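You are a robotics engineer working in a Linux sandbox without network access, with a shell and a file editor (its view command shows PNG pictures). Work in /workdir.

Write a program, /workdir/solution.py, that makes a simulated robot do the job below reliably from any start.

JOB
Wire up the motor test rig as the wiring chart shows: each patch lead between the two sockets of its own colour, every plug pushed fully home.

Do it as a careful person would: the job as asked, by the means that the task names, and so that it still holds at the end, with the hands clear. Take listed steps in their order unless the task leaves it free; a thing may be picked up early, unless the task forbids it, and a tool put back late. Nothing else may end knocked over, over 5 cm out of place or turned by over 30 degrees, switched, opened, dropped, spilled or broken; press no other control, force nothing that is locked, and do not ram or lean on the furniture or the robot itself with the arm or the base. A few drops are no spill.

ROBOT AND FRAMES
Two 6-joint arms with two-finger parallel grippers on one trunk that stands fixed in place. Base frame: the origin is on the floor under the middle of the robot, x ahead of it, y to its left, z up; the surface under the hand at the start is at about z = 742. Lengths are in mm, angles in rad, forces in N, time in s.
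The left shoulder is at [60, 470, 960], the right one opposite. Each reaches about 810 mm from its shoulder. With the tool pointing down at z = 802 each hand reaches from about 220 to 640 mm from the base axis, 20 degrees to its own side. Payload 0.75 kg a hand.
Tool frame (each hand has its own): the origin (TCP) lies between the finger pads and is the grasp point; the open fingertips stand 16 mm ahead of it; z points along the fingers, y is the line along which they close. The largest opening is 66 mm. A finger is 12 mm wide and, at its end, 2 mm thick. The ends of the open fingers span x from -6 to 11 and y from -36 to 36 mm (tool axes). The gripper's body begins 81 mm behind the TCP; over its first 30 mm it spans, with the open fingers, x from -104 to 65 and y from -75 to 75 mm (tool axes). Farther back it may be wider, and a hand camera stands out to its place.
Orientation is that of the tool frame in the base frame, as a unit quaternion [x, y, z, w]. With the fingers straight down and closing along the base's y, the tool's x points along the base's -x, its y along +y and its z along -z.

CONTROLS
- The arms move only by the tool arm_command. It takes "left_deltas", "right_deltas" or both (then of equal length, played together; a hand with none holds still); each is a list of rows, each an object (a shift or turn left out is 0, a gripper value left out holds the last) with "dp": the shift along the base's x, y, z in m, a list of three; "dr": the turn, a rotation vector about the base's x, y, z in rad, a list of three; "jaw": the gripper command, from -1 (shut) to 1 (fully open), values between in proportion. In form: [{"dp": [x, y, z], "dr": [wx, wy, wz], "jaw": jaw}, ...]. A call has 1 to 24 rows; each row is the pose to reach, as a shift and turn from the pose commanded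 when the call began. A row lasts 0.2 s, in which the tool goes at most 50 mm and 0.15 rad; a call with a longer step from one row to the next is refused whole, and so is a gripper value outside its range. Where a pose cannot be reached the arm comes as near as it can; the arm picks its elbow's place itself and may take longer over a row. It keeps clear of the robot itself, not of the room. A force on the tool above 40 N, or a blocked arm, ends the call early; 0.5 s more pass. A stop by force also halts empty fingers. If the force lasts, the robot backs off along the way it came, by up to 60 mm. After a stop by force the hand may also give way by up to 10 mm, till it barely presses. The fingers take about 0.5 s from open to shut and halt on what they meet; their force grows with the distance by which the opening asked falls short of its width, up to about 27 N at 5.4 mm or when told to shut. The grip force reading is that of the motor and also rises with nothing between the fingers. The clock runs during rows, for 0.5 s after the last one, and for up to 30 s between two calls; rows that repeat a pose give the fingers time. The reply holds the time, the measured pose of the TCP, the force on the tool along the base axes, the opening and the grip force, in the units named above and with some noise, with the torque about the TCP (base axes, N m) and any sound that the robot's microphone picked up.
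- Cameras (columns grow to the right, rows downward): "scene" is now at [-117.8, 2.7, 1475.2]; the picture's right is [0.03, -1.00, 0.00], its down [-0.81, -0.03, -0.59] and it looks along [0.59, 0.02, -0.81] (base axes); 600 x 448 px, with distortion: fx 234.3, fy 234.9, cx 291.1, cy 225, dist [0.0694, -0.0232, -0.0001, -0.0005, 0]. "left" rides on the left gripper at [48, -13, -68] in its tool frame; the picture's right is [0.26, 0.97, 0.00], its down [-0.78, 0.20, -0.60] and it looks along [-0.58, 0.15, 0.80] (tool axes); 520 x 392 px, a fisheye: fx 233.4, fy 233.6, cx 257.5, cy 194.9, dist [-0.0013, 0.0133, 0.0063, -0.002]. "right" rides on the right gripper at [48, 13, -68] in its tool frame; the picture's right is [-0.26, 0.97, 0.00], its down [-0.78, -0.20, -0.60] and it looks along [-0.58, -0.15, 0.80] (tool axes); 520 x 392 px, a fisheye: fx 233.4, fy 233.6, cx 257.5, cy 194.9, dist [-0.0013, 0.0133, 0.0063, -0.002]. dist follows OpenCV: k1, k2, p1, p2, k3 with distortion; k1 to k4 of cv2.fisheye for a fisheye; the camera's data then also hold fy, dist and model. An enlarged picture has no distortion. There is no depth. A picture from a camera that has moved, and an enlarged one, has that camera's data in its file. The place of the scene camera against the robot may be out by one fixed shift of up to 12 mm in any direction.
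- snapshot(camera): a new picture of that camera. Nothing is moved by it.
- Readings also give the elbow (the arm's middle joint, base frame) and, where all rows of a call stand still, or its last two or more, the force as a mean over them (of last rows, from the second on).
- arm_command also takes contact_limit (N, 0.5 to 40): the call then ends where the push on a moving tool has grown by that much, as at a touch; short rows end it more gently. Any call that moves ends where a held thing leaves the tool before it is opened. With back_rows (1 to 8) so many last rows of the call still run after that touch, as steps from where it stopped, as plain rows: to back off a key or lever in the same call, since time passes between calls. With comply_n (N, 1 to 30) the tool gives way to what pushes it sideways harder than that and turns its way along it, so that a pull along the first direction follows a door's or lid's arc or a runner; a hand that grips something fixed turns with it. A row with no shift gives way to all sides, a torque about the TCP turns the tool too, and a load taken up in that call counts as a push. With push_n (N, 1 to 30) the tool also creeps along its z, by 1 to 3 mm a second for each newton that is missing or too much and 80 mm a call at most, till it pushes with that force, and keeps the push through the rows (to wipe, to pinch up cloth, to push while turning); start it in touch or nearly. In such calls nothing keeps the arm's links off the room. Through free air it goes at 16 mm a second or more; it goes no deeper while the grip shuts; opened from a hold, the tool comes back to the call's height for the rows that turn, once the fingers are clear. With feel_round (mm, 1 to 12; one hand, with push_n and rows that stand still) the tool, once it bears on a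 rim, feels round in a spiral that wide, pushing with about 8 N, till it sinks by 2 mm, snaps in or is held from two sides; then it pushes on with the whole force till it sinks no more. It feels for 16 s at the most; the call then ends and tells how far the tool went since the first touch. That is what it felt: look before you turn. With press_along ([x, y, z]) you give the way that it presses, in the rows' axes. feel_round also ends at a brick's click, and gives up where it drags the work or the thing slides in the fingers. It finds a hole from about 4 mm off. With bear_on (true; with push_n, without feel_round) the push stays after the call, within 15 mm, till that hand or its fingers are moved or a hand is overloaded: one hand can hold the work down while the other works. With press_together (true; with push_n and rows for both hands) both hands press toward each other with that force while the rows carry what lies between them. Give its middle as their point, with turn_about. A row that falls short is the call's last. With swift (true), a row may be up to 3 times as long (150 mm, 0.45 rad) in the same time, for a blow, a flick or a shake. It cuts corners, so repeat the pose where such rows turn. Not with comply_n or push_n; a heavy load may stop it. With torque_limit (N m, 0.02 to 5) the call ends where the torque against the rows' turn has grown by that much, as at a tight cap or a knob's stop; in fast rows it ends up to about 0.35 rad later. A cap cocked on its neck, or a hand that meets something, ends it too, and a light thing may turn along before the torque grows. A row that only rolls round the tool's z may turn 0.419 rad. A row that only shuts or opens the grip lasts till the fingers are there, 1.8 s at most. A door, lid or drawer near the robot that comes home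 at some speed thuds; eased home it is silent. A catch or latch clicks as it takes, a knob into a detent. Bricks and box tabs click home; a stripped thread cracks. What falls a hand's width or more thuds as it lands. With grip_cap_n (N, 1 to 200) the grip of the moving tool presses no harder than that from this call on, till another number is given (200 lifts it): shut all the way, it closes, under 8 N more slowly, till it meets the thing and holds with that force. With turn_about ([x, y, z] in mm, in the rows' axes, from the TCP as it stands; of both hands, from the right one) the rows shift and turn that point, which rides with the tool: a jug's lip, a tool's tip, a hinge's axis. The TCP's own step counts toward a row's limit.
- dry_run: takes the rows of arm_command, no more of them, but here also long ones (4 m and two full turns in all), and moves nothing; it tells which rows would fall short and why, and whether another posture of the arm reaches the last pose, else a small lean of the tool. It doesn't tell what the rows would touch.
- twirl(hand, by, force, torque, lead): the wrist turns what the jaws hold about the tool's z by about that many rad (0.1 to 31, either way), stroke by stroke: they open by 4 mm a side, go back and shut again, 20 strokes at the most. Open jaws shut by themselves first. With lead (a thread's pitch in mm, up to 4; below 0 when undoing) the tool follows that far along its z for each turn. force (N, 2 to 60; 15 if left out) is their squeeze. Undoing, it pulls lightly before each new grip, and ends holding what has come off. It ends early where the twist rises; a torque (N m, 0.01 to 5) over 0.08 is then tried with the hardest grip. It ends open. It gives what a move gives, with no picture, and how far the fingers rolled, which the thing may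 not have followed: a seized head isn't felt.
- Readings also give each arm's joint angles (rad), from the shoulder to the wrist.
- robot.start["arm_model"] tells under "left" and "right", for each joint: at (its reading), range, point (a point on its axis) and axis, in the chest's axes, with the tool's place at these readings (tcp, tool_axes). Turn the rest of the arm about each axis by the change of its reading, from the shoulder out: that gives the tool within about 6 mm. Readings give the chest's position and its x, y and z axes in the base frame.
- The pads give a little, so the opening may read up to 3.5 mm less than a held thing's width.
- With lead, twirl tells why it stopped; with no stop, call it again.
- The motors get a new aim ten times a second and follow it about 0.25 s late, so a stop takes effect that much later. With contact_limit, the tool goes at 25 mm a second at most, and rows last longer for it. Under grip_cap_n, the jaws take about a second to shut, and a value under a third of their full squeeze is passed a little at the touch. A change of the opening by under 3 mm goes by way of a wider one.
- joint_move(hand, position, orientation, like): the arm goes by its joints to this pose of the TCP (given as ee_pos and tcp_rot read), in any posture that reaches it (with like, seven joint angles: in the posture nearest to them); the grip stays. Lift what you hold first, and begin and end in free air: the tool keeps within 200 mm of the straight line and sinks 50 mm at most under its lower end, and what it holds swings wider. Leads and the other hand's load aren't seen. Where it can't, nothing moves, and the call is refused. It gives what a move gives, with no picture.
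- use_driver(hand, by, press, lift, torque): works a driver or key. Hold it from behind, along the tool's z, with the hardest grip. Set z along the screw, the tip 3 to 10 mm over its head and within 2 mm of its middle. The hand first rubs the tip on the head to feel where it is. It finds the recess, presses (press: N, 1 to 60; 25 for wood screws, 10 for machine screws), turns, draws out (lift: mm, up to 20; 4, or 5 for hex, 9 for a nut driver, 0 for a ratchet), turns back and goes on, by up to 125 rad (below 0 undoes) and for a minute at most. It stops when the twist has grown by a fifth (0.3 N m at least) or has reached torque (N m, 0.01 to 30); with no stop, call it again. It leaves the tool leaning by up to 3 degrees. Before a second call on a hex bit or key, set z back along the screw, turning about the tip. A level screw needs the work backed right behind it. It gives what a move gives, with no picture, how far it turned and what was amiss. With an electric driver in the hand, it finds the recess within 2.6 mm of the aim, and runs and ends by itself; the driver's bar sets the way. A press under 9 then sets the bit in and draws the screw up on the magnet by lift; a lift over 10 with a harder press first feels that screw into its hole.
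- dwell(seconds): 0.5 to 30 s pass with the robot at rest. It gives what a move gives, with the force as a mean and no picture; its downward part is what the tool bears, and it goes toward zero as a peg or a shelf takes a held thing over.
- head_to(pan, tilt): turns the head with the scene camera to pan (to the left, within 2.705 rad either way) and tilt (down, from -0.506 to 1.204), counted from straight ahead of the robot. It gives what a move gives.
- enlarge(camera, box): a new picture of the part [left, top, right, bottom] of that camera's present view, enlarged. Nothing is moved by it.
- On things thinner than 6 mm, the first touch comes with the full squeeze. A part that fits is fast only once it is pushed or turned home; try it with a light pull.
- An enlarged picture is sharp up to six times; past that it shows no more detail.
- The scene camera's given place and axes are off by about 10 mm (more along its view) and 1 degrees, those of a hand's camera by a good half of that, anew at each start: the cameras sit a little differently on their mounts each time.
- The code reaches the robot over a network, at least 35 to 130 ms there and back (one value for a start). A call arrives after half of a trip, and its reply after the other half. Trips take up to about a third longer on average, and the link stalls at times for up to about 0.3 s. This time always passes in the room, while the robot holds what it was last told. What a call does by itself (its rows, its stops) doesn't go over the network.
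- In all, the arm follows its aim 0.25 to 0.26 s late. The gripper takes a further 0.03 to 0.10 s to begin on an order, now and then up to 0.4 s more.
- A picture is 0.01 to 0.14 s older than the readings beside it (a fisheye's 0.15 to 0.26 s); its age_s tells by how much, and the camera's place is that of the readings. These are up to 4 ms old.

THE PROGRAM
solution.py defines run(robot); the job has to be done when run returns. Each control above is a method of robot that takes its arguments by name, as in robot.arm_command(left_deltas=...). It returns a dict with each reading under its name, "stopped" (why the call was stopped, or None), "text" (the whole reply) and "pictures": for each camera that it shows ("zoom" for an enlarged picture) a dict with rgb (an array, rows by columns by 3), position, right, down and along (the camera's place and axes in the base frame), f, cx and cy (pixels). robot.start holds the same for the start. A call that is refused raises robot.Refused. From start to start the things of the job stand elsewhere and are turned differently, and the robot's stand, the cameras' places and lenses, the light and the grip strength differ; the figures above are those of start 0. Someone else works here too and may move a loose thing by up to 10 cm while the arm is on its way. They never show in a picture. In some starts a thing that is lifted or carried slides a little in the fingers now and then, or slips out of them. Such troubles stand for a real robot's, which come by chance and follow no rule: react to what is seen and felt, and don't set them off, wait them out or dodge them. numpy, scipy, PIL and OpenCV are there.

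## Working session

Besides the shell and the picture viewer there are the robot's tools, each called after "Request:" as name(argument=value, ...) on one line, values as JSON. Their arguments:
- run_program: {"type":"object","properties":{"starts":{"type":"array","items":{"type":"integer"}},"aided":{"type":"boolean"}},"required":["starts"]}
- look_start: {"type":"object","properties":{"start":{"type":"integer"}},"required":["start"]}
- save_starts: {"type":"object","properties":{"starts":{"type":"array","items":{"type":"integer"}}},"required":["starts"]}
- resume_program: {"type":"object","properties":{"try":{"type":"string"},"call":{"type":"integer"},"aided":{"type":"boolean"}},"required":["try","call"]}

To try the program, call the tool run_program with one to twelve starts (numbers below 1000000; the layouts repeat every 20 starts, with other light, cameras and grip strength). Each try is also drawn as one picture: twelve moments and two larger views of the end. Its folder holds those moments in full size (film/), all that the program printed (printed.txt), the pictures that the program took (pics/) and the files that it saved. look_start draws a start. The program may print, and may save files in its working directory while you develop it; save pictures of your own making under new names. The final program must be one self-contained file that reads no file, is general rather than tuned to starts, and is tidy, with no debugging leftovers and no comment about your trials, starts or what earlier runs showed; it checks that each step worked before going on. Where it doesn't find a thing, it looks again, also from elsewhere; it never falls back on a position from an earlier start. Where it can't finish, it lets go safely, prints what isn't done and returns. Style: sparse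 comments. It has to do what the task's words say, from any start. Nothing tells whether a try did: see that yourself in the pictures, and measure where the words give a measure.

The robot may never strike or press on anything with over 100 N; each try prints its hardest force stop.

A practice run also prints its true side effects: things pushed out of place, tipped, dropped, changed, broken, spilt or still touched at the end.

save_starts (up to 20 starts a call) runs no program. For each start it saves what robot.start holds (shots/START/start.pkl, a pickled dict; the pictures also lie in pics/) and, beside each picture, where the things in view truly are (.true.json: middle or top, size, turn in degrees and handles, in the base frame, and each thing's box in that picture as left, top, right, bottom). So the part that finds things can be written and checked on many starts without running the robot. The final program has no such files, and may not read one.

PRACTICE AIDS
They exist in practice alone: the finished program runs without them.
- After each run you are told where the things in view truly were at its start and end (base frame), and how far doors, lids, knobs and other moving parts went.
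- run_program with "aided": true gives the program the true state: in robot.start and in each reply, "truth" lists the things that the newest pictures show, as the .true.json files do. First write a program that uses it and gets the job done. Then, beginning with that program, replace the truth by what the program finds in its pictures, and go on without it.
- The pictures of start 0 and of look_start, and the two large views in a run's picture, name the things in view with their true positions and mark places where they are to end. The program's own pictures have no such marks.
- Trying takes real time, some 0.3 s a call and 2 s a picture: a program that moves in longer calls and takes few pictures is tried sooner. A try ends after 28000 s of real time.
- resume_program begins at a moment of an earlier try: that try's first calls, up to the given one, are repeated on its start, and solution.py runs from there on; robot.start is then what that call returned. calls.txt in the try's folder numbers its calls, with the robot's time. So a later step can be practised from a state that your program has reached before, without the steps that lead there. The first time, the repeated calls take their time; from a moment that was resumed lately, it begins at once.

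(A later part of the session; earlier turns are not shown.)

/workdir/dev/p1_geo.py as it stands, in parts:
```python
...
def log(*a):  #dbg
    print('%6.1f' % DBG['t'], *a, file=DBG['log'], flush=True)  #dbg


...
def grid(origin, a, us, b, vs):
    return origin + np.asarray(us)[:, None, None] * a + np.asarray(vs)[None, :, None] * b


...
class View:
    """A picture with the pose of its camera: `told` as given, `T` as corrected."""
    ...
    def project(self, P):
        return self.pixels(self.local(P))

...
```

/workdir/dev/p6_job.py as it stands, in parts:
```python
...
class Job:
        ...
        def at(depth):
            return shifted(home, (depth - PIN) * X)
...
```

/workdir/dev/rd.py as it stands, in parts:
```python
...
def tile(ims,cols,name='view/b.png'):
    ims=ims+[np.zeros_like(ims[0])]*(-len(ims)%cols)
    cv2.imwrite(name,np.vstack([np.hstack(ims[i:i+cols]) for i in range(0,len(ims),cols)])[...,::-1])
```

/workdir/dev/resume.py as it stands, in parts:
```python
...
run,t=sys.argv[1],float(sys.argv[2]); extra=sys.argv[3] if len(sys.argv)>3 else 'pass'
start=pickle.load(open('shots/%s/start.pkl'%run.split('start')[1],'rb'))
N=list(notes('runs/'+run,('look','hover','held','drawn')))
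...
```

```bash
cd /workdir && cat > dev/m2.py <<'E'
import sys; sys.path.insert(0,'dev')
from rd import *
out=pickle.load(open('/tmp/mats.pkl','rb'))
def mode(c):
    c = c.astype(np.float32) + 1; n=len(c)
    c = c[(c[:,1]>70)&(c.max(1)<250)]
    t = np.log(c[:, ::2] / c[:, 1:2])
    H,ea,eb=np.histogram2d(*t.T,bins=100,range=[(-0.7,0.3),(-0.7,0.3)])
    H=cv2.GaussianBlur(H,(0,0),2)
    i,j=np.unravel_index(H.argmax(),H.shape)
    m=np.array([ea[i],eb[j]])+0.005
    near=np.linalg.norm(t-m,axis=1)<0.06
    return np.r_[m,near.sum()/n,np.median(c[near,1])]
for r,S in out.items():
    s=r
    for key in ('scene','left tips','left hover','left station','right tips','right hover','right station'):
        if key in S:
            M=np.array([mode(c) for c in S[key]]); m=np.median(M,0)
            s+=' | %s %.2f %.2f d%.2f s%.2f g%d'%(key[0]+key.split()[-1][0],m[0],m[1],np.abs(M-m)[:,:2].max(),M[:,2].min(),m[3])
    print(s)
E
python3 dev/m2.py | sed 's/_start/ /; s/0\././g'
```

```text
012 0 | ss -.21 -.10 d.00 s.43 g184 | lt -.20 -.13 d.00 s.68 g197 | lh -.21 -.15 d.01 s.75 g140 | ls -.19 -.12 d.20 s.21 g206 | rt -.20 -.08 d.00 s.62 g151 | rh -.20 -.10 d.01 s.73 g139 | rs -.18 -.07 d.21 s.22 g193
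012 1 | ss -.20 -.14 d.00 s.40 g178 | lt -.17 -.17 d.01 s.65 g181 | lh -.18 -.20 d.01 s.78 g119 | ls -.16 -.16 d.01 s.21 g211 | rt -.23 -.13 d.00 s.64 g149 | rh -.23 -.14 d.01 s.50 g135 | rs -.21 -.12 d.21 s.22 g193
012 3 | ss -.19 -.16 d.01 s.41 g156 | lt -.19 -.16 d.01 s.56 g151 | lh -.20 -.17 d.01 s.69 g114 | ls -.19 -.15 d.01 s.23 g174 | rt -.19 -.16 d.00 s.61 g120 | rh -.19 -.18 d.01 s.76 g109 | rs .04 -.11 d.22 s.21 g158
012 4 | ss -.22 -.17 d.01 s.40 g156 | lt -.24 -.15 d.00 s.67 g146 | lh -.24 -.16 d.01 s.70 g103 | ls -.22 -.14 d.01 s.23 g163 | rt -.23 -.15 d.00 s.53 g140 | rh -.24 -.16 d.01 s.63 g118 | rs -.00 -.10 d.23 s.20 g162
013 0 | ss -.21 -.10 d.00 s.43 g184 | lt -.20 -.13 d.00 s.68 g198 | lh -.21 -.14 d.01 s.73 g173 | ls -.19 -.12 d.20 s.21 g208 | rt -.20 -.08 d.00 s.62 g151 | rh -.20 -.08 d.00 s.74 g143 | rs -.18 -.07 d.21 s.22 g191
013 1 | ss -.20 -.14 d.00 s.40 g179 | lt -.17 -.17 d.01 s.65 g181 | lh -.17 -.18 d.00 s.74 g155 | ls -.16 -.16 d.01 s.21 g212 | rt -.23 -.13 d.00 s.64 g149 | rh -.23 -.13 d.00 s.74 g142 | rs -.21 -.12 d.21 s.23 g197
013 3 | ss -.19 -.16 d.01 s.41 g156 | lt -.19 -.16 d.01 s.55 g150 | lh -.20 -.17 d.00 s.71 g131 | ls -.18 -.15 d.01 s.23 g174 | rt -.19 -.16 d.00 s.61 g121 | rh -.19 -.16 d.00 s.73 g113 | rs .04 -.11 d.22 s.21 g155
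013 5 | ss -.18 -.19 d.01 s.44 g166 | lt -.23 -.14 d.00 s.62 g154 | lh -.23 -.16 d.00 s.79 g125 | ls -.22 -.13 d.01 s.21 g178 | rt -.24 -.15 d.00 s.53 g130 | rh -.24 -.16 d.00 s.77 g121 | rs -.00 -.09 d.23 s.21 g165
014 20 | ss -.21 -.16 d.01 s.42 g134 | lt -.18 -.20 d.00 s.61 g137 | lh -.17 -.20 d.01 s.47 g111 | ls -.17 -.18 d.23 s.20 g155 | rt -.18 -.14 d.00 s.63 g128 | rh -.19 -.15 d.01 s.66 g123 | rs .05 -.07 d.25 s.21 g182
014 21 | ss -.18 -.10 d.01 s.41 g180 | lt -.23 -.09 d.00 s.69 g201 | lh -.24 -.10 d.01 s.54 g155 | ls -.22 -.09 d.21 s.24 g217 | rt -.21 -.09 d.00 s.57 g171 | rh -.22 -.10 d.01 s.59 g153 | rs -.21 -.09 d.22 s.22 g195
014 23 | ss -.22 -.11 d.01 s.41 g144 | lt -.16 -.15 d.00 s.55 g147 | lh -.16 -.16 d.01 s.50 g126 | ls -.15 -.14 d.22 s.22 g164 | rt -.21 -.13 d.00 s.61 g119 | rh -.21 -.14 d.01 s.64 g109 | rs .02 -.07 d.23 s.22 g154
014 25 | ss -.19 -.14 d.01 s.44 g159 | lt -.19 -.14 d.00 s.62 g152 | lh -.20 -.16 d.01 s.64 g124 | ls -.19 -.14 d.01 s.21 g174 | rt -.22 -.16 d.00 s.56 g157 | rh -.23 -.17 d.01 s.64 g142 | rs -.00 -.11 d.22 s.23 g197
015 22 | ss -.21 -.16 d.01 s.44 g170 | lt -.22 -.17 d.00 s.62 g162 | lh -.22 -.18 d.01 s.68 g156 | ls -.21 -.16 d.21 s.21 g178 | rt -.20 -.19 d.00 s.62 g148 | rh -.21 -.20 d.01 s.70 g142 | rs .02 -.13 d.22 s.22 g192
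015 24 | ss -.26 -.09 d.01 s.41 g164 | lt -.21 -.11 d.00 s.66 g157 | lh -.21 -.12 d.01 s.52 g131 | ls -.20 -.10 d.01 s.21 g161 | rt -.16 -.13 d.00 s.65 g146 | rh -.16 -.13 d.01 s.54 g132 | rs .07 -.07 d.23 s.22 g197
015 26 | ss -.14 -.20 d.01 s.40 g143 | lt -.18 -.19 d.00 s.58 g135 | lh -.18 -.19 d.01 s.49 g113 | ls -.17 -.17 d.22 s.21 g153 | rt -.17 -.18 d.00 s.59 g138 | rh -.17 -.19 d.01 s.62 g119 | rs .07 -.11 d.24 s.22 g167
015 27 | ss -.14 -.19 d.01 s.41 g167 | lt -.13 -.19 d.00 s.64 g166 | lh -.13 -.20 d.01 s.60 g141 | ls -.12 -.18 d.01 s.22 g185 | rt -.14 -.18 d.00 s.67 g144 | rh -.14 -.18 d.01 s.58 g133 | rs -.13 -.16 d.21 s.20 g185
016 28 | ss -.15 -.18 d.01 s.42 g152 | lt -.18 -.18 d.00 s.64 g138 | lh -.19 -.19 d.01 s.57 g126 | ls -.17 -.17 d.01 s.22 g157 | rt -.11 -.23 d.00 s.52 g123 | rh -.11 -.24 d.01 s.62 g115 | rs .11 -.15 d.21 s.22 g147
016 29 | ss -.18 -.10 d.00 s.40 g172 | lt -.19 -.14 d.00 s.62 g159 | lh -.20 -.14 d.01 s.74 g136 | ls -.19 -.13 d.01 s.23 g184 | rt -.18 -.15 d.00 s.54 g147 | rh -.19 -.16 d.02 s.56 g137 | rs .04 -.09 d.22 s.24 g184
016 30 | ss -.17 -.20 d.01 s.42 g153 | lt -.17 -.20 d.00 s.62 g205 | lh -.17 -.22 d.01 s.66 g183 | ls -.16 -.19 d.01 s.09 g227 | rt -.19 -.17 d.00 s.58 g177 | rh -.20 -.19 d.01 s.70 g164 | rs .02 -.12 d.21 s.20 g216
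016 44 | ss -.21 -.18 d.02 s.42 g165 | lt -.18 -.15 d.00 s.67 g140 | lh -.18 -.16 d.03 s.62 g132 | ls -.17 -.14 d.00 s.23 g170 | rt -.21 -.14 d.00 s.55 g156 | rh -.21 -.15 d.01 s.69 g134 | rs .02 -.08 d.22 s.23 g197
017 31 | ss -.14 -.21 d.00 s.42 g136 | lt -.19 -.20 d.00 s.61 g130 | lh -.19 -.20 d.01 s.74 g121 | ls -.18 -.18 d.22 s.21 g163 | rt -.17 -.17 d.00 s.62 g113 | rh -.17 -.18 d.01 s.69 g102 | rs .06 -.10 d.23 s.20 g137
017 32 | ss -.16 -.17 d.01 s.43 g166 | lt -.15 -.24 d.00 s.63 g134 | lh -.15 -.25 d.01 s.68 g117 | ls -.14 -.22 d.20 s.21 g161 | rt -.14 -.22 d.00 s.73 g151 | rh -.14 -.23 d.01 s.65 g132 | rs .08 -.14 d.21 s.22 g182
017 33 | ss -.17 -.17 d.02 s.41 g151 | lt -.19 -.16 d.00 s.67 g150 | lh -.19 -.17 d.01 s.70 g128 | ls -.18 -.15 d.01 s.23 g169 | rt -.17 -.19 d.00 s.52 g108 | rh -.17 -.20 d.01 s.63 g108 | rs .06 -.13 d.23 s.22 g144
017 34 | ss -.20 -.13 d.01 s.42 g158 | lt -.23 -.11 d.00 s.64 g128 | lh -.24 -.12 d.02 s.50 g113 | ls -.22 -.11 d.01 s.22 g142 | rt -.20 -.14 d.00 s.62 g161 | rh -.20 -.15 d.01 s.70 g153 | rs .03 -.08 d.22 s.23 g179
017 35 | ss -.19 -.13 d.01 s.43 g179 | lt -.18 -.13 d.00 s.64 g165 | lh -.18 -.14 d.01 s.69 g143 | ls -.17 -.12 d.21 s.23 g185 | rt -.21 -.11 d.00 s.63 g167 | rh -.21 -.13 d.01 s.69 g155 | rs -.20 -.11 d.22 s.23 g199
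017 36 | ss -.23 -.13 d.01 s.42 g144 | lt -.22 -.13 d.00 s.63 g147 | lh -.22 -.15 d.02 s.76 g137 | ls -.21 -.12 d.22 s.24 g167 | rt -.19 -.17 d.00 s.69 g128 | rh -.19 -.18 d.02 s.66 g124 | rs .04 -.11 d.23 s.22 g178
017 37 | ss -.20 -.08 d.01 s.42 g179 | lt -.23 -.08 d.00 s.59 g171 | lh -.24 -.09 d.02 s.68 g138 | ls -.22 -.08 d.01 s.24 g190 | rt -.21 -.11 d.00 s.67 g160 | rh -.21 -.11 d.01 s.68 g150 | rs -.20 -.10 d.24 s.21 g196
017 64 | ss -.17 -.14 d.01 s.41 g132 | lt -.22 -.10 d.00 s.66 g155 | lh -.22 -.11 d.01 s.60 g120 | ls -.21 -.09 d.22 s.22 g165 | rt -.21 -.12 d.00 s.58 g136 | rh -.21 -.13 d.01 s.74 g120 | rs .03 -.06 d.24 s.22 g166
018 38 | ss -.13 -.16 d.01 s.44 g140 | lt -.20 -.12 d.00 s.52 g146 | lh -.20 -.13 d.01 s.71 g117 | ls -.19 -.11 d.21 s.19 g159 | rt -.17 -.14 d.00 s.57 g130 | rh -.17 -.15 d.01 s.68 g117 | rs .06 -.09 d.23 s.21 g169
018 39 | ss -.24 -.12 d.01 s.43 g193 | lt -.29 -.10 d.00 s.60 g168 | lh -.29 -.10 d.02 s.74 g154 | ls -.28 -.09 d.01 s.21 g192 | rt -.25 -.12 d.00 s.64 g144 | rh -.26 -.14 d.01 s.66 g131 | rs -.02 -.07 d.24 s.23 g175
018 40 | ss -.21 -.12 d.01 s.42 g158 | lt -.22 -.12 d.00 s.65 g130 | lh -.22 -.13 d.02 s.64 g126 | ls -.21 -.11 d.01 s.20 g172 | rt -.24 -.12 d.00 s.61 g144 | rh -.24 -.13 d.02 s.75 g135 | rs -.01 -.07 d.22 s.21 g190
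018 41 | ss -.18 -.21 d.01 s.40 g149 | lt -.22 -.20 d.00 s.68 g157 | lh -.23 -.21 d.01 s.76 g130 | ls -.21 -.19 d.21 s.23 g174 | rt -.19 -.20 d.00 s.58 g147 | rh -.19 -.22 d.01 s.59 g136 | rs .03 -.13 d.22 s.22 g197
018 42 | ss -.19 -.17 d.02 s.44 g157 | lt -.20 -.16 d.00 s.58 g154 | lh -.20 -.17 d.01 s.71 g141 | ls -.19 -.15 d.22 s.21 g177 | rt -.19 -.16 d.00 s.60 g162 | rh -.20 -.16 d.01 s.70 g141 | rs .03 -.10 d.22 s.22 g183
018 43 | ss -.22 -.16 d.01 s.40 g151 | lt -.26 -.14 d.01 s.49 g152 | lh -.27 -.15 d.01 s.70 g128 | ls -.25 -.13 d.23 s.22 g176 | rt -.23 -.16 d.00 s.61 g125 | rh -.23 -.17 d.01 s.71 g114 | rs .02 -.10 d.24 s.23 g157
018 45 | ss -.17 -.15 d.01 s.44 g147 | lt -.23 -.13 d.00 s.63 g135 | lh -.23 -.14 d.01 s.69 g127 | ls -.22 -.12 d.22 s.21 g142 | rt -.18 -.14 d.00 s.55 g228 | rh -.19 -.14 d.01 s.73 g185 | rs -.19 -.14 d.01 s.07 g228
018 46 | ss -.26 -.09 d.01 s.42 g140 | lt -.22 -.13 d.00 s.60 g141 | lh -.22 -.13 d.01 s.62 g121 | ls -.20 -.12 d.21 s.23 g157 | rt -.23 -.12 d.00 s.59 g137 | rh -.23 -.13 d.01 s.56 g120 | rs .01 -.06 d.23 s.23 g167
018 47 | ss -.22 -.11 d.00 s.41 g172 | lt -.19 -.15 d.00 s.64 g151 | lh -.19 -.16 d.01 s.76 g133 | ls -.17 -.14 d.20 s.23 g178 | rt -.22 -.10 d.00 s.59 g147 | rh -.22 -.11 d.01 s.71 g126 | rs -.00 -.04 d.21 s.22 g176
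018 48 | ss -.21 -.12 d.01 s.40 g150 | lt -.21 -.16 d.00 s.70 g144 | lh -.21 -.17 d.01 s.58 g125 | ls -.20 -.15 d.22 s.24 g164 | rt -.21 -.13 d.00 s.58 g127 | rh -.21 -.14 d.01 s.70 g120 | rs .03 -.07 d.23 s.22 g166
018 49 | ss -.18 -.17 d.01 s.42 g147 | lt -.21 -.17 d.00 s.65 g144 | lh -.21 -.17 d.01 s.68 g122 | ls -.20 -.15 d.01 s.25 g169 | rt -.23 -.15 d.00 s.57 g123 | rh -.23 -.16 d.01 s.52 g114 | rs -.00 -.08 d.22 s.24 g159
018 50 | ss -.18 -.13 d.01 s.41 g143 | lt -.17 -.13 d.00 s.61 g144 | lh -.17 -.14 d.01 s.72 g122 | ls -.16 -.12 d.21 s.20 g155 | rt -.20 -.13 d.00 s.53 g131 | rh -.20 -.14 d.01 s.72 g121 | rs .03 -.06 d.22 s.21 g184
020 48 | ss -.21 -.12 d.01 s.42 g149 | rh -.20 -.14 d.01 s.71 g110
021 48 | ss -.21 -.12 d.01 s.42 g148 | rh -.21 -.15 d.01 s.82 g113
022 51 | ss -.26 -.10 d.01 s.40 g161 | lt -.29 -.09 d.00 s.64 g158 | lh -.30 -.10 d.01 s.75 g144 | ls -.28 -.08 d.22 s.22 g178 | rt -.24 -.09 d.01 s.51 g158 | rh -.25 -.10 d.01 s.72 g145 | rs -.01 -.04 d.23 s.23 g198
022 52 | ss -.20 -.14 d.01 s.44 g177 | lt -.25 -.11 d.00 s.60 g186 | lh -.26 -.13 d.02 s.75 g145 | ls -.25 -.11 d.22 s.20 g184 | rt -.19 -.15 d.00 s.63 g152 | rh -.20 -.16 d.01 s.63 g143 | rs .03 -.11 d.22 s.22 g192
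022 53 | ss -.21 -.17 d.01 s.42 g130 | lt -.18 -.18 d.00 s.60 g147 | lh -.18 -.19 d.01 s.68 g132 | ls -.17 -.17 d.22 s.20 g174 | rt -.19 -.16 d.00 s.48 g144 | rh -.19 -.18 d.01 s.66 g134 | rs .04 -.10 d.24 s.21 g176
022 54 | ss -.17 -.14 d.01 s.42 g158 | lt -.20 -.15 d.00 s.65 g153 | lh -.20 -.16 d.02 s.70 g133 | ls -.19 -.14 d.21 s.23 g185 | rt -.20 -.16 d.00 s.57 g140 | rh -.20 -.17 d.01 s.69 g127 | rs .03 -.11 d.22 s.23 g183
022 55 | ss -.21 -.13 d.01 s.42 g137 | lt -.22 -.15 d.01 s.61 g134 | lh -.21 -.15 d.01 s.62 g121 | ls -.20 -.13 d.22 s.22 g164 | rt -.21 -.13 d.00 s.64 g130 | rh -.21 -.14 d.01 s.68 g125 | rs -.19 -.12 d.22 s.22 g169
022 56 | ss -.18 -.16 d.01 s.44 g163 | lt -.19 -.14 d.00 s.59 g142 | lh -.19 -.16 d.01 s.72 g131 | ls -.18 -.14 d.01 s.22 g168 | rt -.20 -.14 d.00 s.60 g162 | rh -.20 -.15 d.01 s.69 g141 | rs .02 -.09 d.22 s.23 g198
022 57 | ss -.18 -.14 d.01 s.40 g160 | lt -.21 -.13 d.00 s.58 g156 | lh -.22 -.15 d.01 s.74 g126 | ls -.21 -.13 d.01 s.21 g175 | rt -.21 -.14 d.00 s.56 g123 | rh -.21 -.15 d.01 s.63 g118 | rs .02 -.09 d.22 s.25 g173
022 58 | ss -.17 -.14 d.00 s.43 g157 | lt -.21 -.18 d.00 s.62 g159 | lh -.21 -.19 d.01 s.71 g144 | ls -.20 -.17 d.00 s.21 g173 | rt -.02 -.23 d.00 s.61 g133 | rh -.02 -.24 d.01 s.69 g131 | rs .19 -.17 d.21 s.21 g181
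022 59 | ss -.19 -.15 d.01 s.42 g150 | lt -.19 -.13 d.00 s.56 g152 | lh -.19 -.14 d.02 s.74 g137 | ls -.18 -.12 d.21 s.23 g178 | rt -.14 -.19 d.00 s.55 g115 | rh -.14 -.20 d.01 s.64 g112 | rs .09 -.13 d.22 s.22 g154
022 66 | ss -.19 -.11 d.01 s.42 g157 | lt -.17 -.13 d.00 s.55 g146 | lh -.17 -.14 d.01 s.62 g137 | ls -.16 -.12 d.21 s.22 g165 | rt -.18 -.12 d.00 s.63 g137 | rh -.18 -.13 d.01 s.55 g126 | rs .05 -.07 d.22 s.22 g164
022 68 | ss -.19 -.19 d.01 s.41 g136 | lt -.21 -.20 d.00 s.68 g148 | lh -.21 -.21 d.01 s.60 g116 | ls -.20 -.19 d.22 s.23 g163 | rt -.22 -.19 d.00 s.54 g121 | rh -.22 -.20 d.02 s.51 g115 | rs -.21 -.17 d.23 s.20 g154
022 84 | ss -.15 -.18 d.01 s.41 g195 | lt -.17 -.19 d.00 s.61 g193 | lh -.17 -.20 d.02 s.60 g163 | ls -.16 -.18 d.20 s.21 g188 | rt -.19 -.20 d.00 s.61 g158 | rh -.19 -.21 d.01 s.73 g158 | rs .03 -.15 d.22 s.19 g205
```

Request:
save_starts(starts=[5000,5001,5002,5003,5004,5005,5006,5007,5008,5009,5010,5011,5012,5013,5014,5015,5016,5017,5018,5019])

```text
shots/5000: start.pkl, pics/000_scene.true.json, pics/000_right.true.json, pics/000_left.true.json
shots/5001: start.pkl, pics/000_scene.true.json, pics/000_right.true.json, pics/000_left.true.json
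shots/5002: start.pkl, pics/000_scene.true.json, pics/000_right.true.json, pics/000_left.true.json
shots/5003: start.pkl, pics/000_scene.true.json, pics/000_right.true.json, pics/000_left.true.json
shots/5004: start.pkl, pics/000_scene.true.json, pics/000_right.true.json, pics/000_left.true.json
shots/5005: start.pkl, pics/000_scene.true.json, pics/000_right.true.json, pics/000_left.true.json
shots/5006: start.pkl, pics/000_scene.true.json, pics/000_right.true.json, pics/000_left.true.json
shots/5007: start.pkl, pics/000_scene.true.json, pics/000_right.true.json, pics/000_left.true.json
shots/5008: start.pkl, pics/000_scene.true.json, pics/000_right.true.json, pics/000_left.true.json
shots/5009: start.pkl, pics/000_scene.true.json, pics/000_right.true.json, pics/000_left.true.json
shots/5010: start.pkl, pics/000_scene.true.json, pics/000_right.true.json, pics/000_left.true.json
shots/5011: start.pkl, pics/000_scene.true.json, pics/000_right.true.json, pics/000_left.true.json
shots/5012: start.pkl, pics/000_scene.true.json, pics/000_right.true.json, pics/000_left.true.json
shots/5013: start.pkl, pics/000_scene.true.json, pics/000_right.true.json, pics/000_left.true.json
shots/5014: start.pkl, pics/000_scene.true.json, pics/000_right.true.json, pics/000_left.true.json
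shots/5015: start.pkl, pics/000_scene.true.json, pics/000_right.true.json, pics/000_left.true.json
shots/5016: start.pkl, pics/000_scene.true.json, pics/000_right.true.json, pics/000_left.true.json
shots/5017: start.pkl, pics/000_scene.true.json, pics/000_right.true.json, pics/000_left.true.json
shots/5018: start.pkl, pics/000_scene.true.json, pics/000_right.true.json, pics/000_left.true.json
shots/5019: start.pkl, pics/000_scene.true.json, pics/000_right.true.json, pics/000_left.true.json
```

Request:
save_starts(starts=[5020,5021,5022,5023,5024,5025,5026,5027,5028,5029,5030,5031,5032,5033,5034,5035,5036,5037,5038,5039])

```text
shots/5020: start.pkl, pics/000_scene.true.json, pics/000_right.true.json, pics/000_left.true.json
shots/5021: start.pkl, pics/000_scene.true.json, pics/000_right.true.json, pics/000_left.true.json
shots/5022: start.pkl, pics/000_scene.true.json, pics/000_right.true.json, pics/000_left.true.json
shots/5023: start.pkl, pics/000_scene.true.json, pics/000_right.true.json, pics/000_left.true.json
shots/5024: start.pkl, pics/000_scene.true.json, pics/000_right.true.json, pics/000_left.true.json
shots/5025: start.pkl, pics/000_scene.true.json, pics/000_right.true.json, pics/000_left.true.json
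shots/5026: start.pkl, pics/000_scene.true.json, pics/000_right.true.json, pics/000_left.true.json
shots/5027: start.pkl, pics/000_scene.true.json, pics/000_right.true.json, pics/000_left.true.json
shots/5028: start.pkl, pics/000_scene.true.json, pics/000_right.true.json, pics/000_left.true.json
shots/5029: start.pkl, pics/000_scene.true.json, pics/000_right.true.json, pics/000_left.true.json
shots/5030: start.pkl, pics/000_scene.true.json, pics/000_right.true.json, pics/000_left.true.json
shots/5031: start.pkl, pics/000_scene.true.json, pics/000_right.true.json, pics/000_left.true.json
shots/5032: start.pkl, pics/000_scene.true.json, pics/000_right.true.json, pics/000_left.true.json
shots/5033: start.pkl, pics/000_scene.true.json, pics/000_right.true.json, pics/000_left.true.json
shots/5034: start.pkl, pics/000_scene.true.json, pics/000_right.true.json, pics/000_left.true.json
shots/5035: start.pkl, pics/000_scene.true.json, pics/000_right.true.json, pics/000_left.true.json
shots/5036: start.pkl, pics/000_scene.true.json, pics/000_right.true.json, pics/000_left.true.json
shots/5037: start.pkl, pics/000_scene.true.json, pics/000_right.true.json, pics/000_left.true.json
shots/5038: start.pkl, pics/000_scene.true.json, pics/000_right.true.json, pics/000_left.true.json
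shots/5039: start.pkl, pics/000_scene.true.json, pics/000_right.true.json, pics/000_left.true.json
```

Request:
save_starts(starts=[5040,5041,5042,5043,5044,5045,5046,5047,5048,5049,5050,5051,5052,5053,5054,5055,5056,5057,5058,5059])

```text
shots/5040: start.pkl, pics/000_scene.true.json, pics/000_right.true.json, pics/000_left.true.json
shots/5041: start.pkl, pics/000_scene.true.json, pics/000_right.true.json, pics/000_left.true.json
shots/5042: start.pkl, pics/000_scene.true.json, pics/000_right.true.json, pics/000_left.true.json
shots/5043: start.pkl, pics/000_scene.true.json, pics/000_right.true.json, pics/000_left.true.json
shots/5044: start.pkl, pics/000_scene.true.json, pics/000_right.true.json, pics/000_left.true.json
shots/5045: start.pkl, pics/000_scene.true.json, pics/000_right.true.json, pics/000_left.true.json
shots/5046: start.pkl, pics/000_scene.true.json, pics/000_right.true.json, pics/000_left.true.json
shots/5047: start.pkl, pics/000_scene.true.json, pics/000_right.true.json, pics/000_left.true.json
shots/5048: start.pkl, pics/000_scene.true.json, pics/000_right.true.json, pics/000_left.true.json
shots/5049: start.pkl, pics/000_scene.true.json, pics/000_right.true.json, pics/000_left.true.json
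shots/5050: start.pkl, pics/000_scene.true.json, pics/000_right.true.json, pics/000_left.true.json
shots/5051: start.pkl, pics/000_scene.true.json, pics/000_right.true.json, pics/000_left.true.json
shots/5052: start.pkl, pics/000_scene.true.json, pics/000_right.true.json, pics/000_left.true.json
shots/5053: start.pkl, pics/000_scene.true.json, pics/000_right.true.json, pics/000_left.true.json
shots/5054: start.pkl, pics/000_scene.true.json, pics/000_right.true.json, pics/000_left.true.json
shots/5055: start.pkl, pics/000_scene.true.json, pics/000_right.true.json, pics/000_left.true.json
shots/5056: start.pkl, pics/000_scene.true.json, pics/000_right.true.json, pics/000_left.true.json
shots/5057: start.pkl, pics/000_scene.true.json, pics/000_right.true.json, pics/000_left.true.json
shots/5058: start.pkl, pics/000_scene.true.json, pics/000_right.true.json, pics/000_left.true.json
shots/5059: start.pkl, pics/000_scene.true.json, pics/000_right.true.json, pics/000_left.true.json
```

Request:
save_starts(starts=[5060,5061,5062,5063,5064,5065,5066,5067,5068,5069,5070,5071,5072,5073,5074,5075,5076,5077,5078,5079])

```text
shots/5060: start.pkl, pics/000_scene.true.json, pics/000_right.true.json, pics/000_left.true.json
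shots/5061: start.pkl, pics/000_scene.true.json, pics/000_right.true.json, pics/000_left.true.json
shots/5062: start.pkl, pics/000_scene.true.json, pics/000_right.true.json, pics/000_left.true.json
shots/5063: start.pkl, pics/000_scene.true.json, pics/000_right.true.json, pics/000_left.true.json
shots/5064: start.pkl, pics/000_scene.true.json, pics/000_right.true.json, pics/000_left.true.json
shots/5065: start.pkl, pics/000_scene.true.json, pics/000_right.true.json, pics/000_left.true.json
shots/5066: start.pkl, pics/000_scene.true.json, pics/000_right.true.json, pics/000_left.true.json
shots/5067: start.pkl, pics/000_scene.true.json, pics/000_right.true.json, pics/000_left.true.json
shots/5068: start.pkl, pics/000_scene.true.json, pics/000_right.true.json, pics/000_left.true.json
shots/5069: start.pkl, pics/000_scene.true.json, pics/000_right.true.json, pics/000_left.true.json
shots/5070: start.pkl, pics/000_scene.true.json, pics/000_right.true.json, pics/000_left.true.json
shots/5071: start.pkl, pics/000_scene.true.json, pics/000_right.true.json, pics/000_left.true.json
shots/5072: start.pkl, pics/000_scene.true.json, pics/000_right.true.json, pics/000_left.true.json
shots/5073: start.pkl, pics/000_scene.true.json, pics/000_right.true.json, pics/000_left.true.json
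shots/5074: start.pkl, pics/000_scene.true.json, pics/000_right.true.json, pics/000_left.true.json
shots/5075: start.pkl, pics/000_scene.true.json, pics/000_right.true.json, pics/000_left.true.json
shots/5076: start.pkl, pics/000_scene.true.json, pics/000_right.true.json, pics/000_left.true.json
shots/5077: start.pkl, pics/000_scene.true.json, pics/000_right.true.json, pics/000_left.true.json
shots/5078: start.pkl, pics/000_scene.true.json, pics/000_right.true.json, pics/000_left.true.json
shots/5079: start.pkl, pics/000_scene.true.json, pics/000_right.true.json, pics/000_left.true.json
```

Request:
save_starts(starts=[5080,5081,5082,5083,5084,5085,5086,5087,5088,5089,5090,5091,5092,5093,5094,5095,5096,5097,5098,5099])

```text
shots/5080: start.pkl, pics/000_scene.true.json, pics/000_right.true.json, pics/000_left.true.json
shots/5081: start.pkl, pics/000_scene.true.json, pics/000_right.true.json, pics/000_left.true.json
shots/5082: start.pkl, pics/000_scene.true.json, pics/000_right.true.json, pics/000_left.true.json
shots/5083: start.pkl, pics/000_scene.true.json, pics/000_right.true.json, pics/000_left.true.json
shots/5084: start.pkl, pics/000_scene.true.json, pics/000_right.true.json, pics/000_left.true.json
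shots/5085: start.pkl, pics/000_scene.true.json, pics/000_right.true.json, pics/000_left.true.json
shots/5086: start.pkl, pics/000_scene.true.json, pics/000_right.true.json, pics/000_left.true.json
shots/5087: start.pkl, pics/000_scene.true.json, pics/000_right.true.json, pics/000_left.true.json
shots/5088: start.pkl, pics/000_scene.true.json, pics/000_right.true.json, pics/000_left.true.json
shots/5089: start.pkl, pics/000_scene.true.json, pics/000_right.true.json, pics/000_left.true.json
shots/5090: start.pkl, pics/000_scene.true.json, pics/000_right.true.json, pics/000_left.true.json
shots/5091: start.pkl, pics/000_scene.true.json, pics/000_right.true.json, pics/000_left.true.json
shots/5092: start.pkl, pics/000_scene.true.json, pics/000_right.true.json, pics/000_left.true.json
shots/5093: start.pkl, pics/000_scene.true.json, pics/000_right.true.json, pics/000_left.true.json
shots/5094: start.pkl, pics/000_scene.true.json, pics/000_right.true.json, pics/000_left.true.json
shots/5095: start.pkl, pics/000_scene.true.json, pics/000_right.true.json, pics/000_left.true.json
shots/5096: start.pkl, pics/000_scene.true.json, pics/000_right.true.json, pics/000_left.true.json
shots/5097: start.pkl, pics/000_scene.true.json, pics/000_right.true.json, pics/000_left.true.json
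shots/5098: start.pkl, pics/000_scene.true.json, pics/000_right.true.json, pics/000_left.true.json
shots/5099: start.pkl, pics/000_scene.true.json, pics/000_right.true.json, pics/000_left.true.json
```

Request:
save_starts(starts=[5100,5101,5102,5103,5104,5105,5106,5107,5108,5109,5110,5111,5112,5113,5114,5115,5116,5117,5118,5119])

```text
shots/5100: start.pkl, pics/000_scene.true.json, pics/000_right.true.json, pics/000_left.true.json
shots/5101: start.pkl, pics/000_scene.true.json, pics/000_right.true.json, pics/000_left.true.json
shots/5102: start.pkl, pics/000_scene.true.json, pics/000_right.true.json, pics/000_left.true.json
shots/5103: start.pkl, pics/000_scene.true.json, pics/000_right.true.json, pics/000_left.true.json
shots/5104: start.pkl, pics/000_scene.true.json, pics/000_right.true.json, pics/000_left.true.json
shots/5105: start.pkl, pics/000_scene.true.json, pics/000_right.true.json, pics/000_left.true.json
shots/5106: start.pkl, pics/000_scene.true.json, pics/000_right.true.json, pics/000_left.true.json
shots/5107: start.pkl, pics/000_scene.true.json, pics/000_right.true.json, pics/000_left.true.json
shots/5108: start.pkl, pics/000_scene.true.json, pics/000_right.true.json, pics/000_left.true.json
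shots/5109: start.pkl, pics/000_scene.true.json, pics/000_right.true.json, pics/000_left.true.json
shots/5110: start.pkl, pics/000_scene.true.json, pics/000_right.true.json, pics/000_left.true.json
shots/5111: start.pkl, pics/000_scene.true.json, pics/000_right.true.json, pics/000_left.true.json
shots/5112: start.pkl, pics/000_scene.true.json, pics/000_right.true.json, pics/000_left.true.json
shots/5113: start.pkl, pics/000_scene.true.json, pics/000_right.true.json, pics/000_left.true.json
shots/5114: start.pkl, pics/000_scene.true.json, pics/000_right.true.json, pics/000_left.true.json
shots/5115: start.pkl, pics/000_scene.true.json, pics/000_right.true.json, pics/000_left.true.json
shots/5116: start.pkl, pics/000_scene.true.json, pics/000_right.true.json, pics/000_left.true.json
shots/5117: start.pkl, pics/000_scene.true.json, pics/000_right.true.json, pics/000_left.true.json
shots/5118: start.pkl, pics/000_scene.true.json, pics/000_right.true.json, pics/000_left.true.json
shots/5119: start.pkl, pics/000_scene.true.json, pics/000_right.true.json, pics/000_left.true.json
```

Request:
save_starts(starts=[5120,5121,5122,5123,5124,5125,5126,5127,5128,5129,5130,5131,5132,5133,5134,5135,5136,5137,5138,5139])

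```text
shots/5120: start.pkl, pics/000_scene.true.json, pics/000_right.true.json, pics/000_left.true.json
shots/5121: start.pkl, pics/000_scene.true.json, pics/000_right.true.json, pics/000_left.true.json
shots/5122: start.pkl, pics/000_scene.true.json, pics/000_right.true.json, pics/000_left.true.json
shots/5123: start.pkl, pics/000_scene.true.json, pics/000_right.true.json, pics/000_left.true.json
shots/5124: start.pkl, pics/000_scene.true.json, pics/000_right.true.json, pics/000_left.true.json
shots/5125: start.pkl, pics/000_scene.true.json, pics/000_right.true.json, pics/000_left.true.json
shots/5126: start.pkl, pics/000_scene.true.json, pics/000_right.true.json, pics/000_left.true.json
shots/5127: start.pkl, pics/000_scene.true.json, pics/000_right.true.json, pics/000_left.true.json
shots/5128: start.pkl, pics/000_scene.true.json, pics/000_right.true.json, pics/000_left.true.json
shots/5129: start.pkl, pics/000_scene.true.json, pics/000_right.true.json, pics/000_left.true.json
shots/5130: start.pkl, pics/000_scene.true.json, pics/000_right.true.json, pics/000_left.true.json
shots/5131: start.pkl, pics/000_scene.true.json, pics/000_right.true.json, pics/000_left.true.json
shots/5132: start.pkl, pics/000_scene.true.json, pics/000_right.true.json, pics/000_left.true.json
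shots/5133: start.pkl, pics/000_scene.true.json, pics/000_right.true.json, pics/000_left.true.json
shots/5134: start.pkl, pics/000_scene.true.json, pics/000_right.true.json, pics/000_left.true.json
shots/5135: start.pkl, pics/000_scene.true.json, pics/000_right.true.json, pics/000_left.true.json
shots/5136: start.pkl, pics/000_scene.true.json, pics/000_right.true.json, pics/000_left.true.json
shots/5137: start.pkl, pics/000_scene.true.json, pics/000_right.true.json, pics/000_left.true.json
shots/5138: start.pkl, pics/000_scene.true.json, pics/000_right.true.json, pics/000_left.true.json
shots/5139: start.pkl, pics/000_scene.true.json, pics/000_right.true.json, pics/000_left.true.json
```

Request:
save_starts(starts=[5140,5141,5142,5143,5144,5145,5146,5147,5148,5149,5150,5151,5152,5153,5154,5155,5156,5157,5158,58])

```text
shots/5140: start.pkl, pics/000_scene.true.json, pics/000_right.true.json, pics/000_left.true.json
shots/5141: start.pkl, pics/000_scene.true.json, pics/000_right.true.json, pics/000_left.true.json
shots/5142: start.pkl, pics/000_scene.true.json, pics/000_right.true.json, pics/000_left.true.json
shots/5143: start.pkl, pics/000_scene.true.json, pics/000_right.true.json, pics/000_left.true.json
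shots/5144: start.pkl, pics/000_scene.true.json, pics/000_right.true.json, pics/000_left.true.json
shots/5145: start.pkl, pics/000_scene.true.json, pics/000_right.true.json, pics/000_left.true.json
shots/5146: start.pkl, pics/000_scene.true.json, pics/000_right.true.json, pics/000_left.true.json
shots/5147: start.pkl, pics/000_scene.true.json, pics/000_right.true.json, pics/000_left.true.json
shots/5148: start.pkl, pics/000_scene.true.json, pics/000_right.true.json, pics/000_left.true.json
shots/5149: start.pkl, pics/000_scene.true.json, pics/000_right.true.json, pics/000_left.true.json
shots/5150: start.pkl, pics/000_scene.true.json, pics/000_right.true.json, pics/000_left.true.json
shots/5151: start.pkl, pics/000_scene.true.json, pics/000_right.true.json, pics/000_left.true.json
shots/5152: start.pkl, pics/000_scene.true.json, pics/000_right.true.json, pics/000_left.true.json
shots/5153: start.pkl, pics/000_scene.true.json, pics/000_right.true.json, pics/000_left.true.json
shots/5154: start.pkl, pics/000_scene.true.json, pics/000_right.true.json, pics/000_left.true.json
shots/5155: start.pkl, pics/000_scene.true.json, pics/000_right.true.json, pics/000_left.true.json
shots/5156: start.pkl, pics/000_scene.true.json, pics/000_right.true.json, pics/000_left.true.json
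shots/5157: start.pkl, pics/000_scene.true.json, pics/000_right.true.json, pics/000_left.true.json
shots/5158: start.pkl, pics/000_scene.true.json, pics/000_right.true.json, pics/000_left.true.json
shots/58: start.pkl, pics/000_scene.true.json, pics/000_right.true.json, pics/000_left.true.json
```

```bash
cd /workdir && cat > dev/m3.py <<'E'
import sys; sys.path.insert(0,'dev')
from rd import *
import glob
R=[]
for p in sorted(glob.glob('shots/*/start.pkl')):
    s=pickle.load(open(p,'rb'))
    for cam in ('scene','left','right'):
        v=View(s['pictures'][cam])
        P=grid(np.array([300,-300,742.]),X,np.arange(0,190,2.),Y,np.arange(0,600,2.))
        if cam!='scene':
            e=v.T[:3,3]; P=grid(np.array([300,e[1]-150,742.]),X,np.arange(0,190,1.),Y,np.arange(0,300,1.))
        uv=np.round(v.project(P)); c,ok=v.at(uv)
        c=c[ok]+1
        good=c[:,1]>50
        t=np.log(c[:,::2]/c[:,1:2])
        m=np.median(t[good],0); near=(np.linalg.norm(t-m,axis=1)<0.1)&good
        g=v.rgb[...,1].astype(np.float32)
        hp=g-cv2.blur(g,(3,3))
        noise=1.48*np.median(np.abs(cv2.remap(hp,uv.astype(np.float32),None,0)[ok][near]))
        gx=np.hypot(cv2.Sobel(g,-1,1,0),cv2.Sobel(g,-1,0,1)); gb=cv2.GaussianBlur(g,(0,0),2); gx2=np.hypot(cv2.Sobel(gb,-1,1,0),cv2.Sobel(gb,-1,0,1))
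        sharp=np.percentile(gx,99)/np.percentile(gx2,99)
        R.append((p.split('/')[1],cam,*m,np.median(c[near,1]),noise,sharp,np.percentile(g,1)))
pickle.dump(R,open('/tmp/cams.pkl','wb'))
for cam in ('scene','left','right'):
    A=np.array([r[2:] for r in R if r[1]==cam]); names=[r[0] for r in R if r[1]==cam]
    print(cam); print(np.percentile(A,[0,2,16,50,84,98,100],axis=0))
    z=(A-np.median(A,0))/(1.48*np.median(np.abs(A-np.median(A,0)),0)+1e-3)
    for n,a,zz in zip(names,A,z):
        if np.abs(zz).max()>3.2: print('  ',n,a,'z',zz.round(1))
E
python3 dev/m3.py
```

```text
scene
[[ -0.28  -0.26 132.     0.99   2.12   6.  ]
 [ -0.26  -0.23 137.8    0.99   2.17   8.  ]
 [ -0.21  -0.18 160.8    1.32   2.28  12.8 ]
 [ -0.18  -0.15 181.     1.64   2.51  16.  ]
 [ -0.15  -0.11 204.     2.14   2.8   20.  ]
 [ -0.1   -0.07 230.     2.47   2.94  23.  ]
 [ -0.03  -0.06 256.     2.47   3.06  29.  ]]
   5008 [ -0.09  -0.12 256.     0.99   2.52  15.  ] z [ 2.6  1.   3.6 -1.3  0.  -0.2]
   5029 [ -0.1   -0.1  254.     1.48   2.28  21.  ] z [ 2.5  1.4  3.5 -0.3 -0.8  1.1]
   5034 [ -0.03  -0.25 163.     1.64   2.53  15.  ] z [ 4.4 -2.8 -0.9  0.   0.1 -0.2]
left
[[ -0.28  -0.23 147.     0.66   1.67   0.  ]
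 [ -0.26  -0.22 153.     0.82   1.74   0.  ]
 [ -0.22  -0.18 168.     0.99   1.89   0.  ]
 [ -0.19  -0.15 189.     1.15   2.21   0.  ]
 [ -0.15  -0.11 215.     1.81   2.48   0.  ]
 [ -0.12  -0.06 245.2    2.14   2.74   0.  ]
 [ -0.09  -0.05 249.     2.3    2.88   0.  ]]
   5001 [ -0.22  -0.09 219.     2.3    2.1    0.  ] z [-0.9  1.6  1.4  4.7 -0.4  0. ]
   5010 [ -0.18  -0.18 164.     1.97   2.44   0.  ] z [ 0.2 -0.9 -1.1  3.4  0.8  0. ]
   5044 [ -0.13  -0.17 223.     2.14   2.04   0.  ] z [ 1.6 -0.6  1.5  4.  -0.6  0. ]
   5046 [ -0.15  -0.2  163.     1.97   2.3    0.  ] z [ 0.8 -1.6 -1.2  3.4  0.3  0. ]
   5048 [ -0.24  -0.12 172.     1.97   2.46   0.  ] z [-1.4  0.9 -0.8  3.4  0.8  0. ]
   5049 [ -0.17  -0.15 185.     1.97   2.74   0.  ] z [ 0.4 -0.2 -0.2  3.4  1.7  0. ]
   5060 [ -0.18  -0.18 177.     1.97   2.45   0.  ] z [ 0.1 -0.9 -0.5  3.4  0.8  0. ]
   5061 [ -0.19  -0.14 199.     1.97   2.21   0.  ] z [-0.   0.3  0.5  3.4  0.   0. ]
   5064 [ -0.14  -0.17 163.     1.97   2.02   0.  ] z [ 1.2 -0.6 -1.2  3.4 -0.6  0. ]
   5089 [ -0.22  -0.15 169.     2.14   2.38   0.  ] z [-0.9  0.  -0.9  4.   0.6  0. ]
   5096 [ -0.19  -0.17 200.     1.97   2.16   0.  ] z [-0.2 -0.6  0.5  3.4 -0.2  0. ]
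   5099 [ -0.2   -0.15 200.     2.3    2.81   0.  ] z [-0.5 -0.1  0.5  4.7  2.   0. ]
   5101 [ -0.18  -0.14 175.     2.14   2.88   0.  ] z [ 0.1  0.3 -0.6  4.   2.2  0. ]
   5111 [ -0.2   -0.12 174.     1.97   2.39   0.  ] z [-0.3  0.9 -0.7  3.4  0.6  0. ]
   5128 [ -0.18  -0.15 215.     1.97   2.19   0.  ] z [ 0.1  0.   1.2  3.4 -0.   0. ]
   5133 [ -0.21  -0.13 153.     1.97   2.45   0.  ] z [-0.7  0.4 -1.6  3.4  0.8  0. ]
   5139 [ -0.16  -0.17 176.     1.97   1.97   0.  ] z [ 0.7 -0.8 -0.6  3.4 -0.8  0. ]
   5146 [ -0.18  -0.15 203.     2.14   1.79   0.  ] z [ 0.2 -0.1  0.6  4.  -1.3  0. ]
   58 [ -0.2   -0.18 178.     1.97   2.36   0.  ] z [-0.4 -1.  -0.5  3.4  0.5  0. ]
right
[[ -0.29  -0.31 114.     0.66   1.66   0.  ]
 [ -0.27  -0.23 142.     0.66   1.73   0.  ]
 [ -0.22  -0.18 161.8    0.82   1.88   0.  ]
 [ -0.18  -0.15 180.     1.15   2.15   0.  ]
 [ -0.15  -0.11 201.2    1.64   2.47   0.  ]
 [ -0.1   -0.07 232.4    2.14   2.76   0.  ]
 [  0.06  -0.06 244.     2.3    2.86   0.  ]]
   5008 [  0.06  -0.31 189.     0.99   2.14   0.  ] z [ 6.3 -4.6  0.5 -0.3 -0.1  0. ]
   5025 [ -0.23  -0.07 244.     1.15   1.91   0.  ] z [-1.4  2.1  3.3  0.  -1.   0. ]
   5106 [ -0.12  -0.27 142.     0.82   2.01   0.  ] z [ 1.6 -3.4 -2.  -0.7 -0.6  0. ]
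   5126 [ -0.05  -0.23 163.     1.64   1.8    0.  ] z [ 3.4 -2.3 -0.9  1.  -1.4  0. ]
   5144 [ -0.16  -0.15 114.     0.99   2.67   0.  ] z [ 0.6 -0.2 -3.4 -0.3  2.1  0. ]
   5153 [ -0.16  -0.16 244.     0.82   2.04   0.  ] z [ 0.5 -0.5  3.3 -0.7 -0.5  0. ]
   58 [ -0.01  -0.22 173.     0.82   1.87   0.  ] z [ 4.4 -2.1 -0.4 -0.7 -1.2  0. ]
```

```bash
cd /workdir && python3 - <<'E'
import sys; sys.path.insert(0,'dev')
from rd import *
ims=[]
for n,cam in [('5008','scene'),('5029','scene'),('5034','scene'),('5000','scene'),('5008','right'),('5025','right'),('5144','right'),('5126','right')]:
    s=pickle.load(open('shots/%s/start.pkl'%n,'rb'))
    im=s['pictures'][cam]['rgb']
    if cam=='scene': im=im[90:300,160:440]
    im=cv2.resize(im,(440,330),interpolation=cv2.INTER_CUBIC if cam=='scene' else cv2.INTER_AREA).copy()
    cv2.putText(im,n+cam,(3,322),0,0.6,(255,0,255),1,cv2.LINE_AA); ims.append(im)
tile(ims,4)
E
```

```text
(no output)
```

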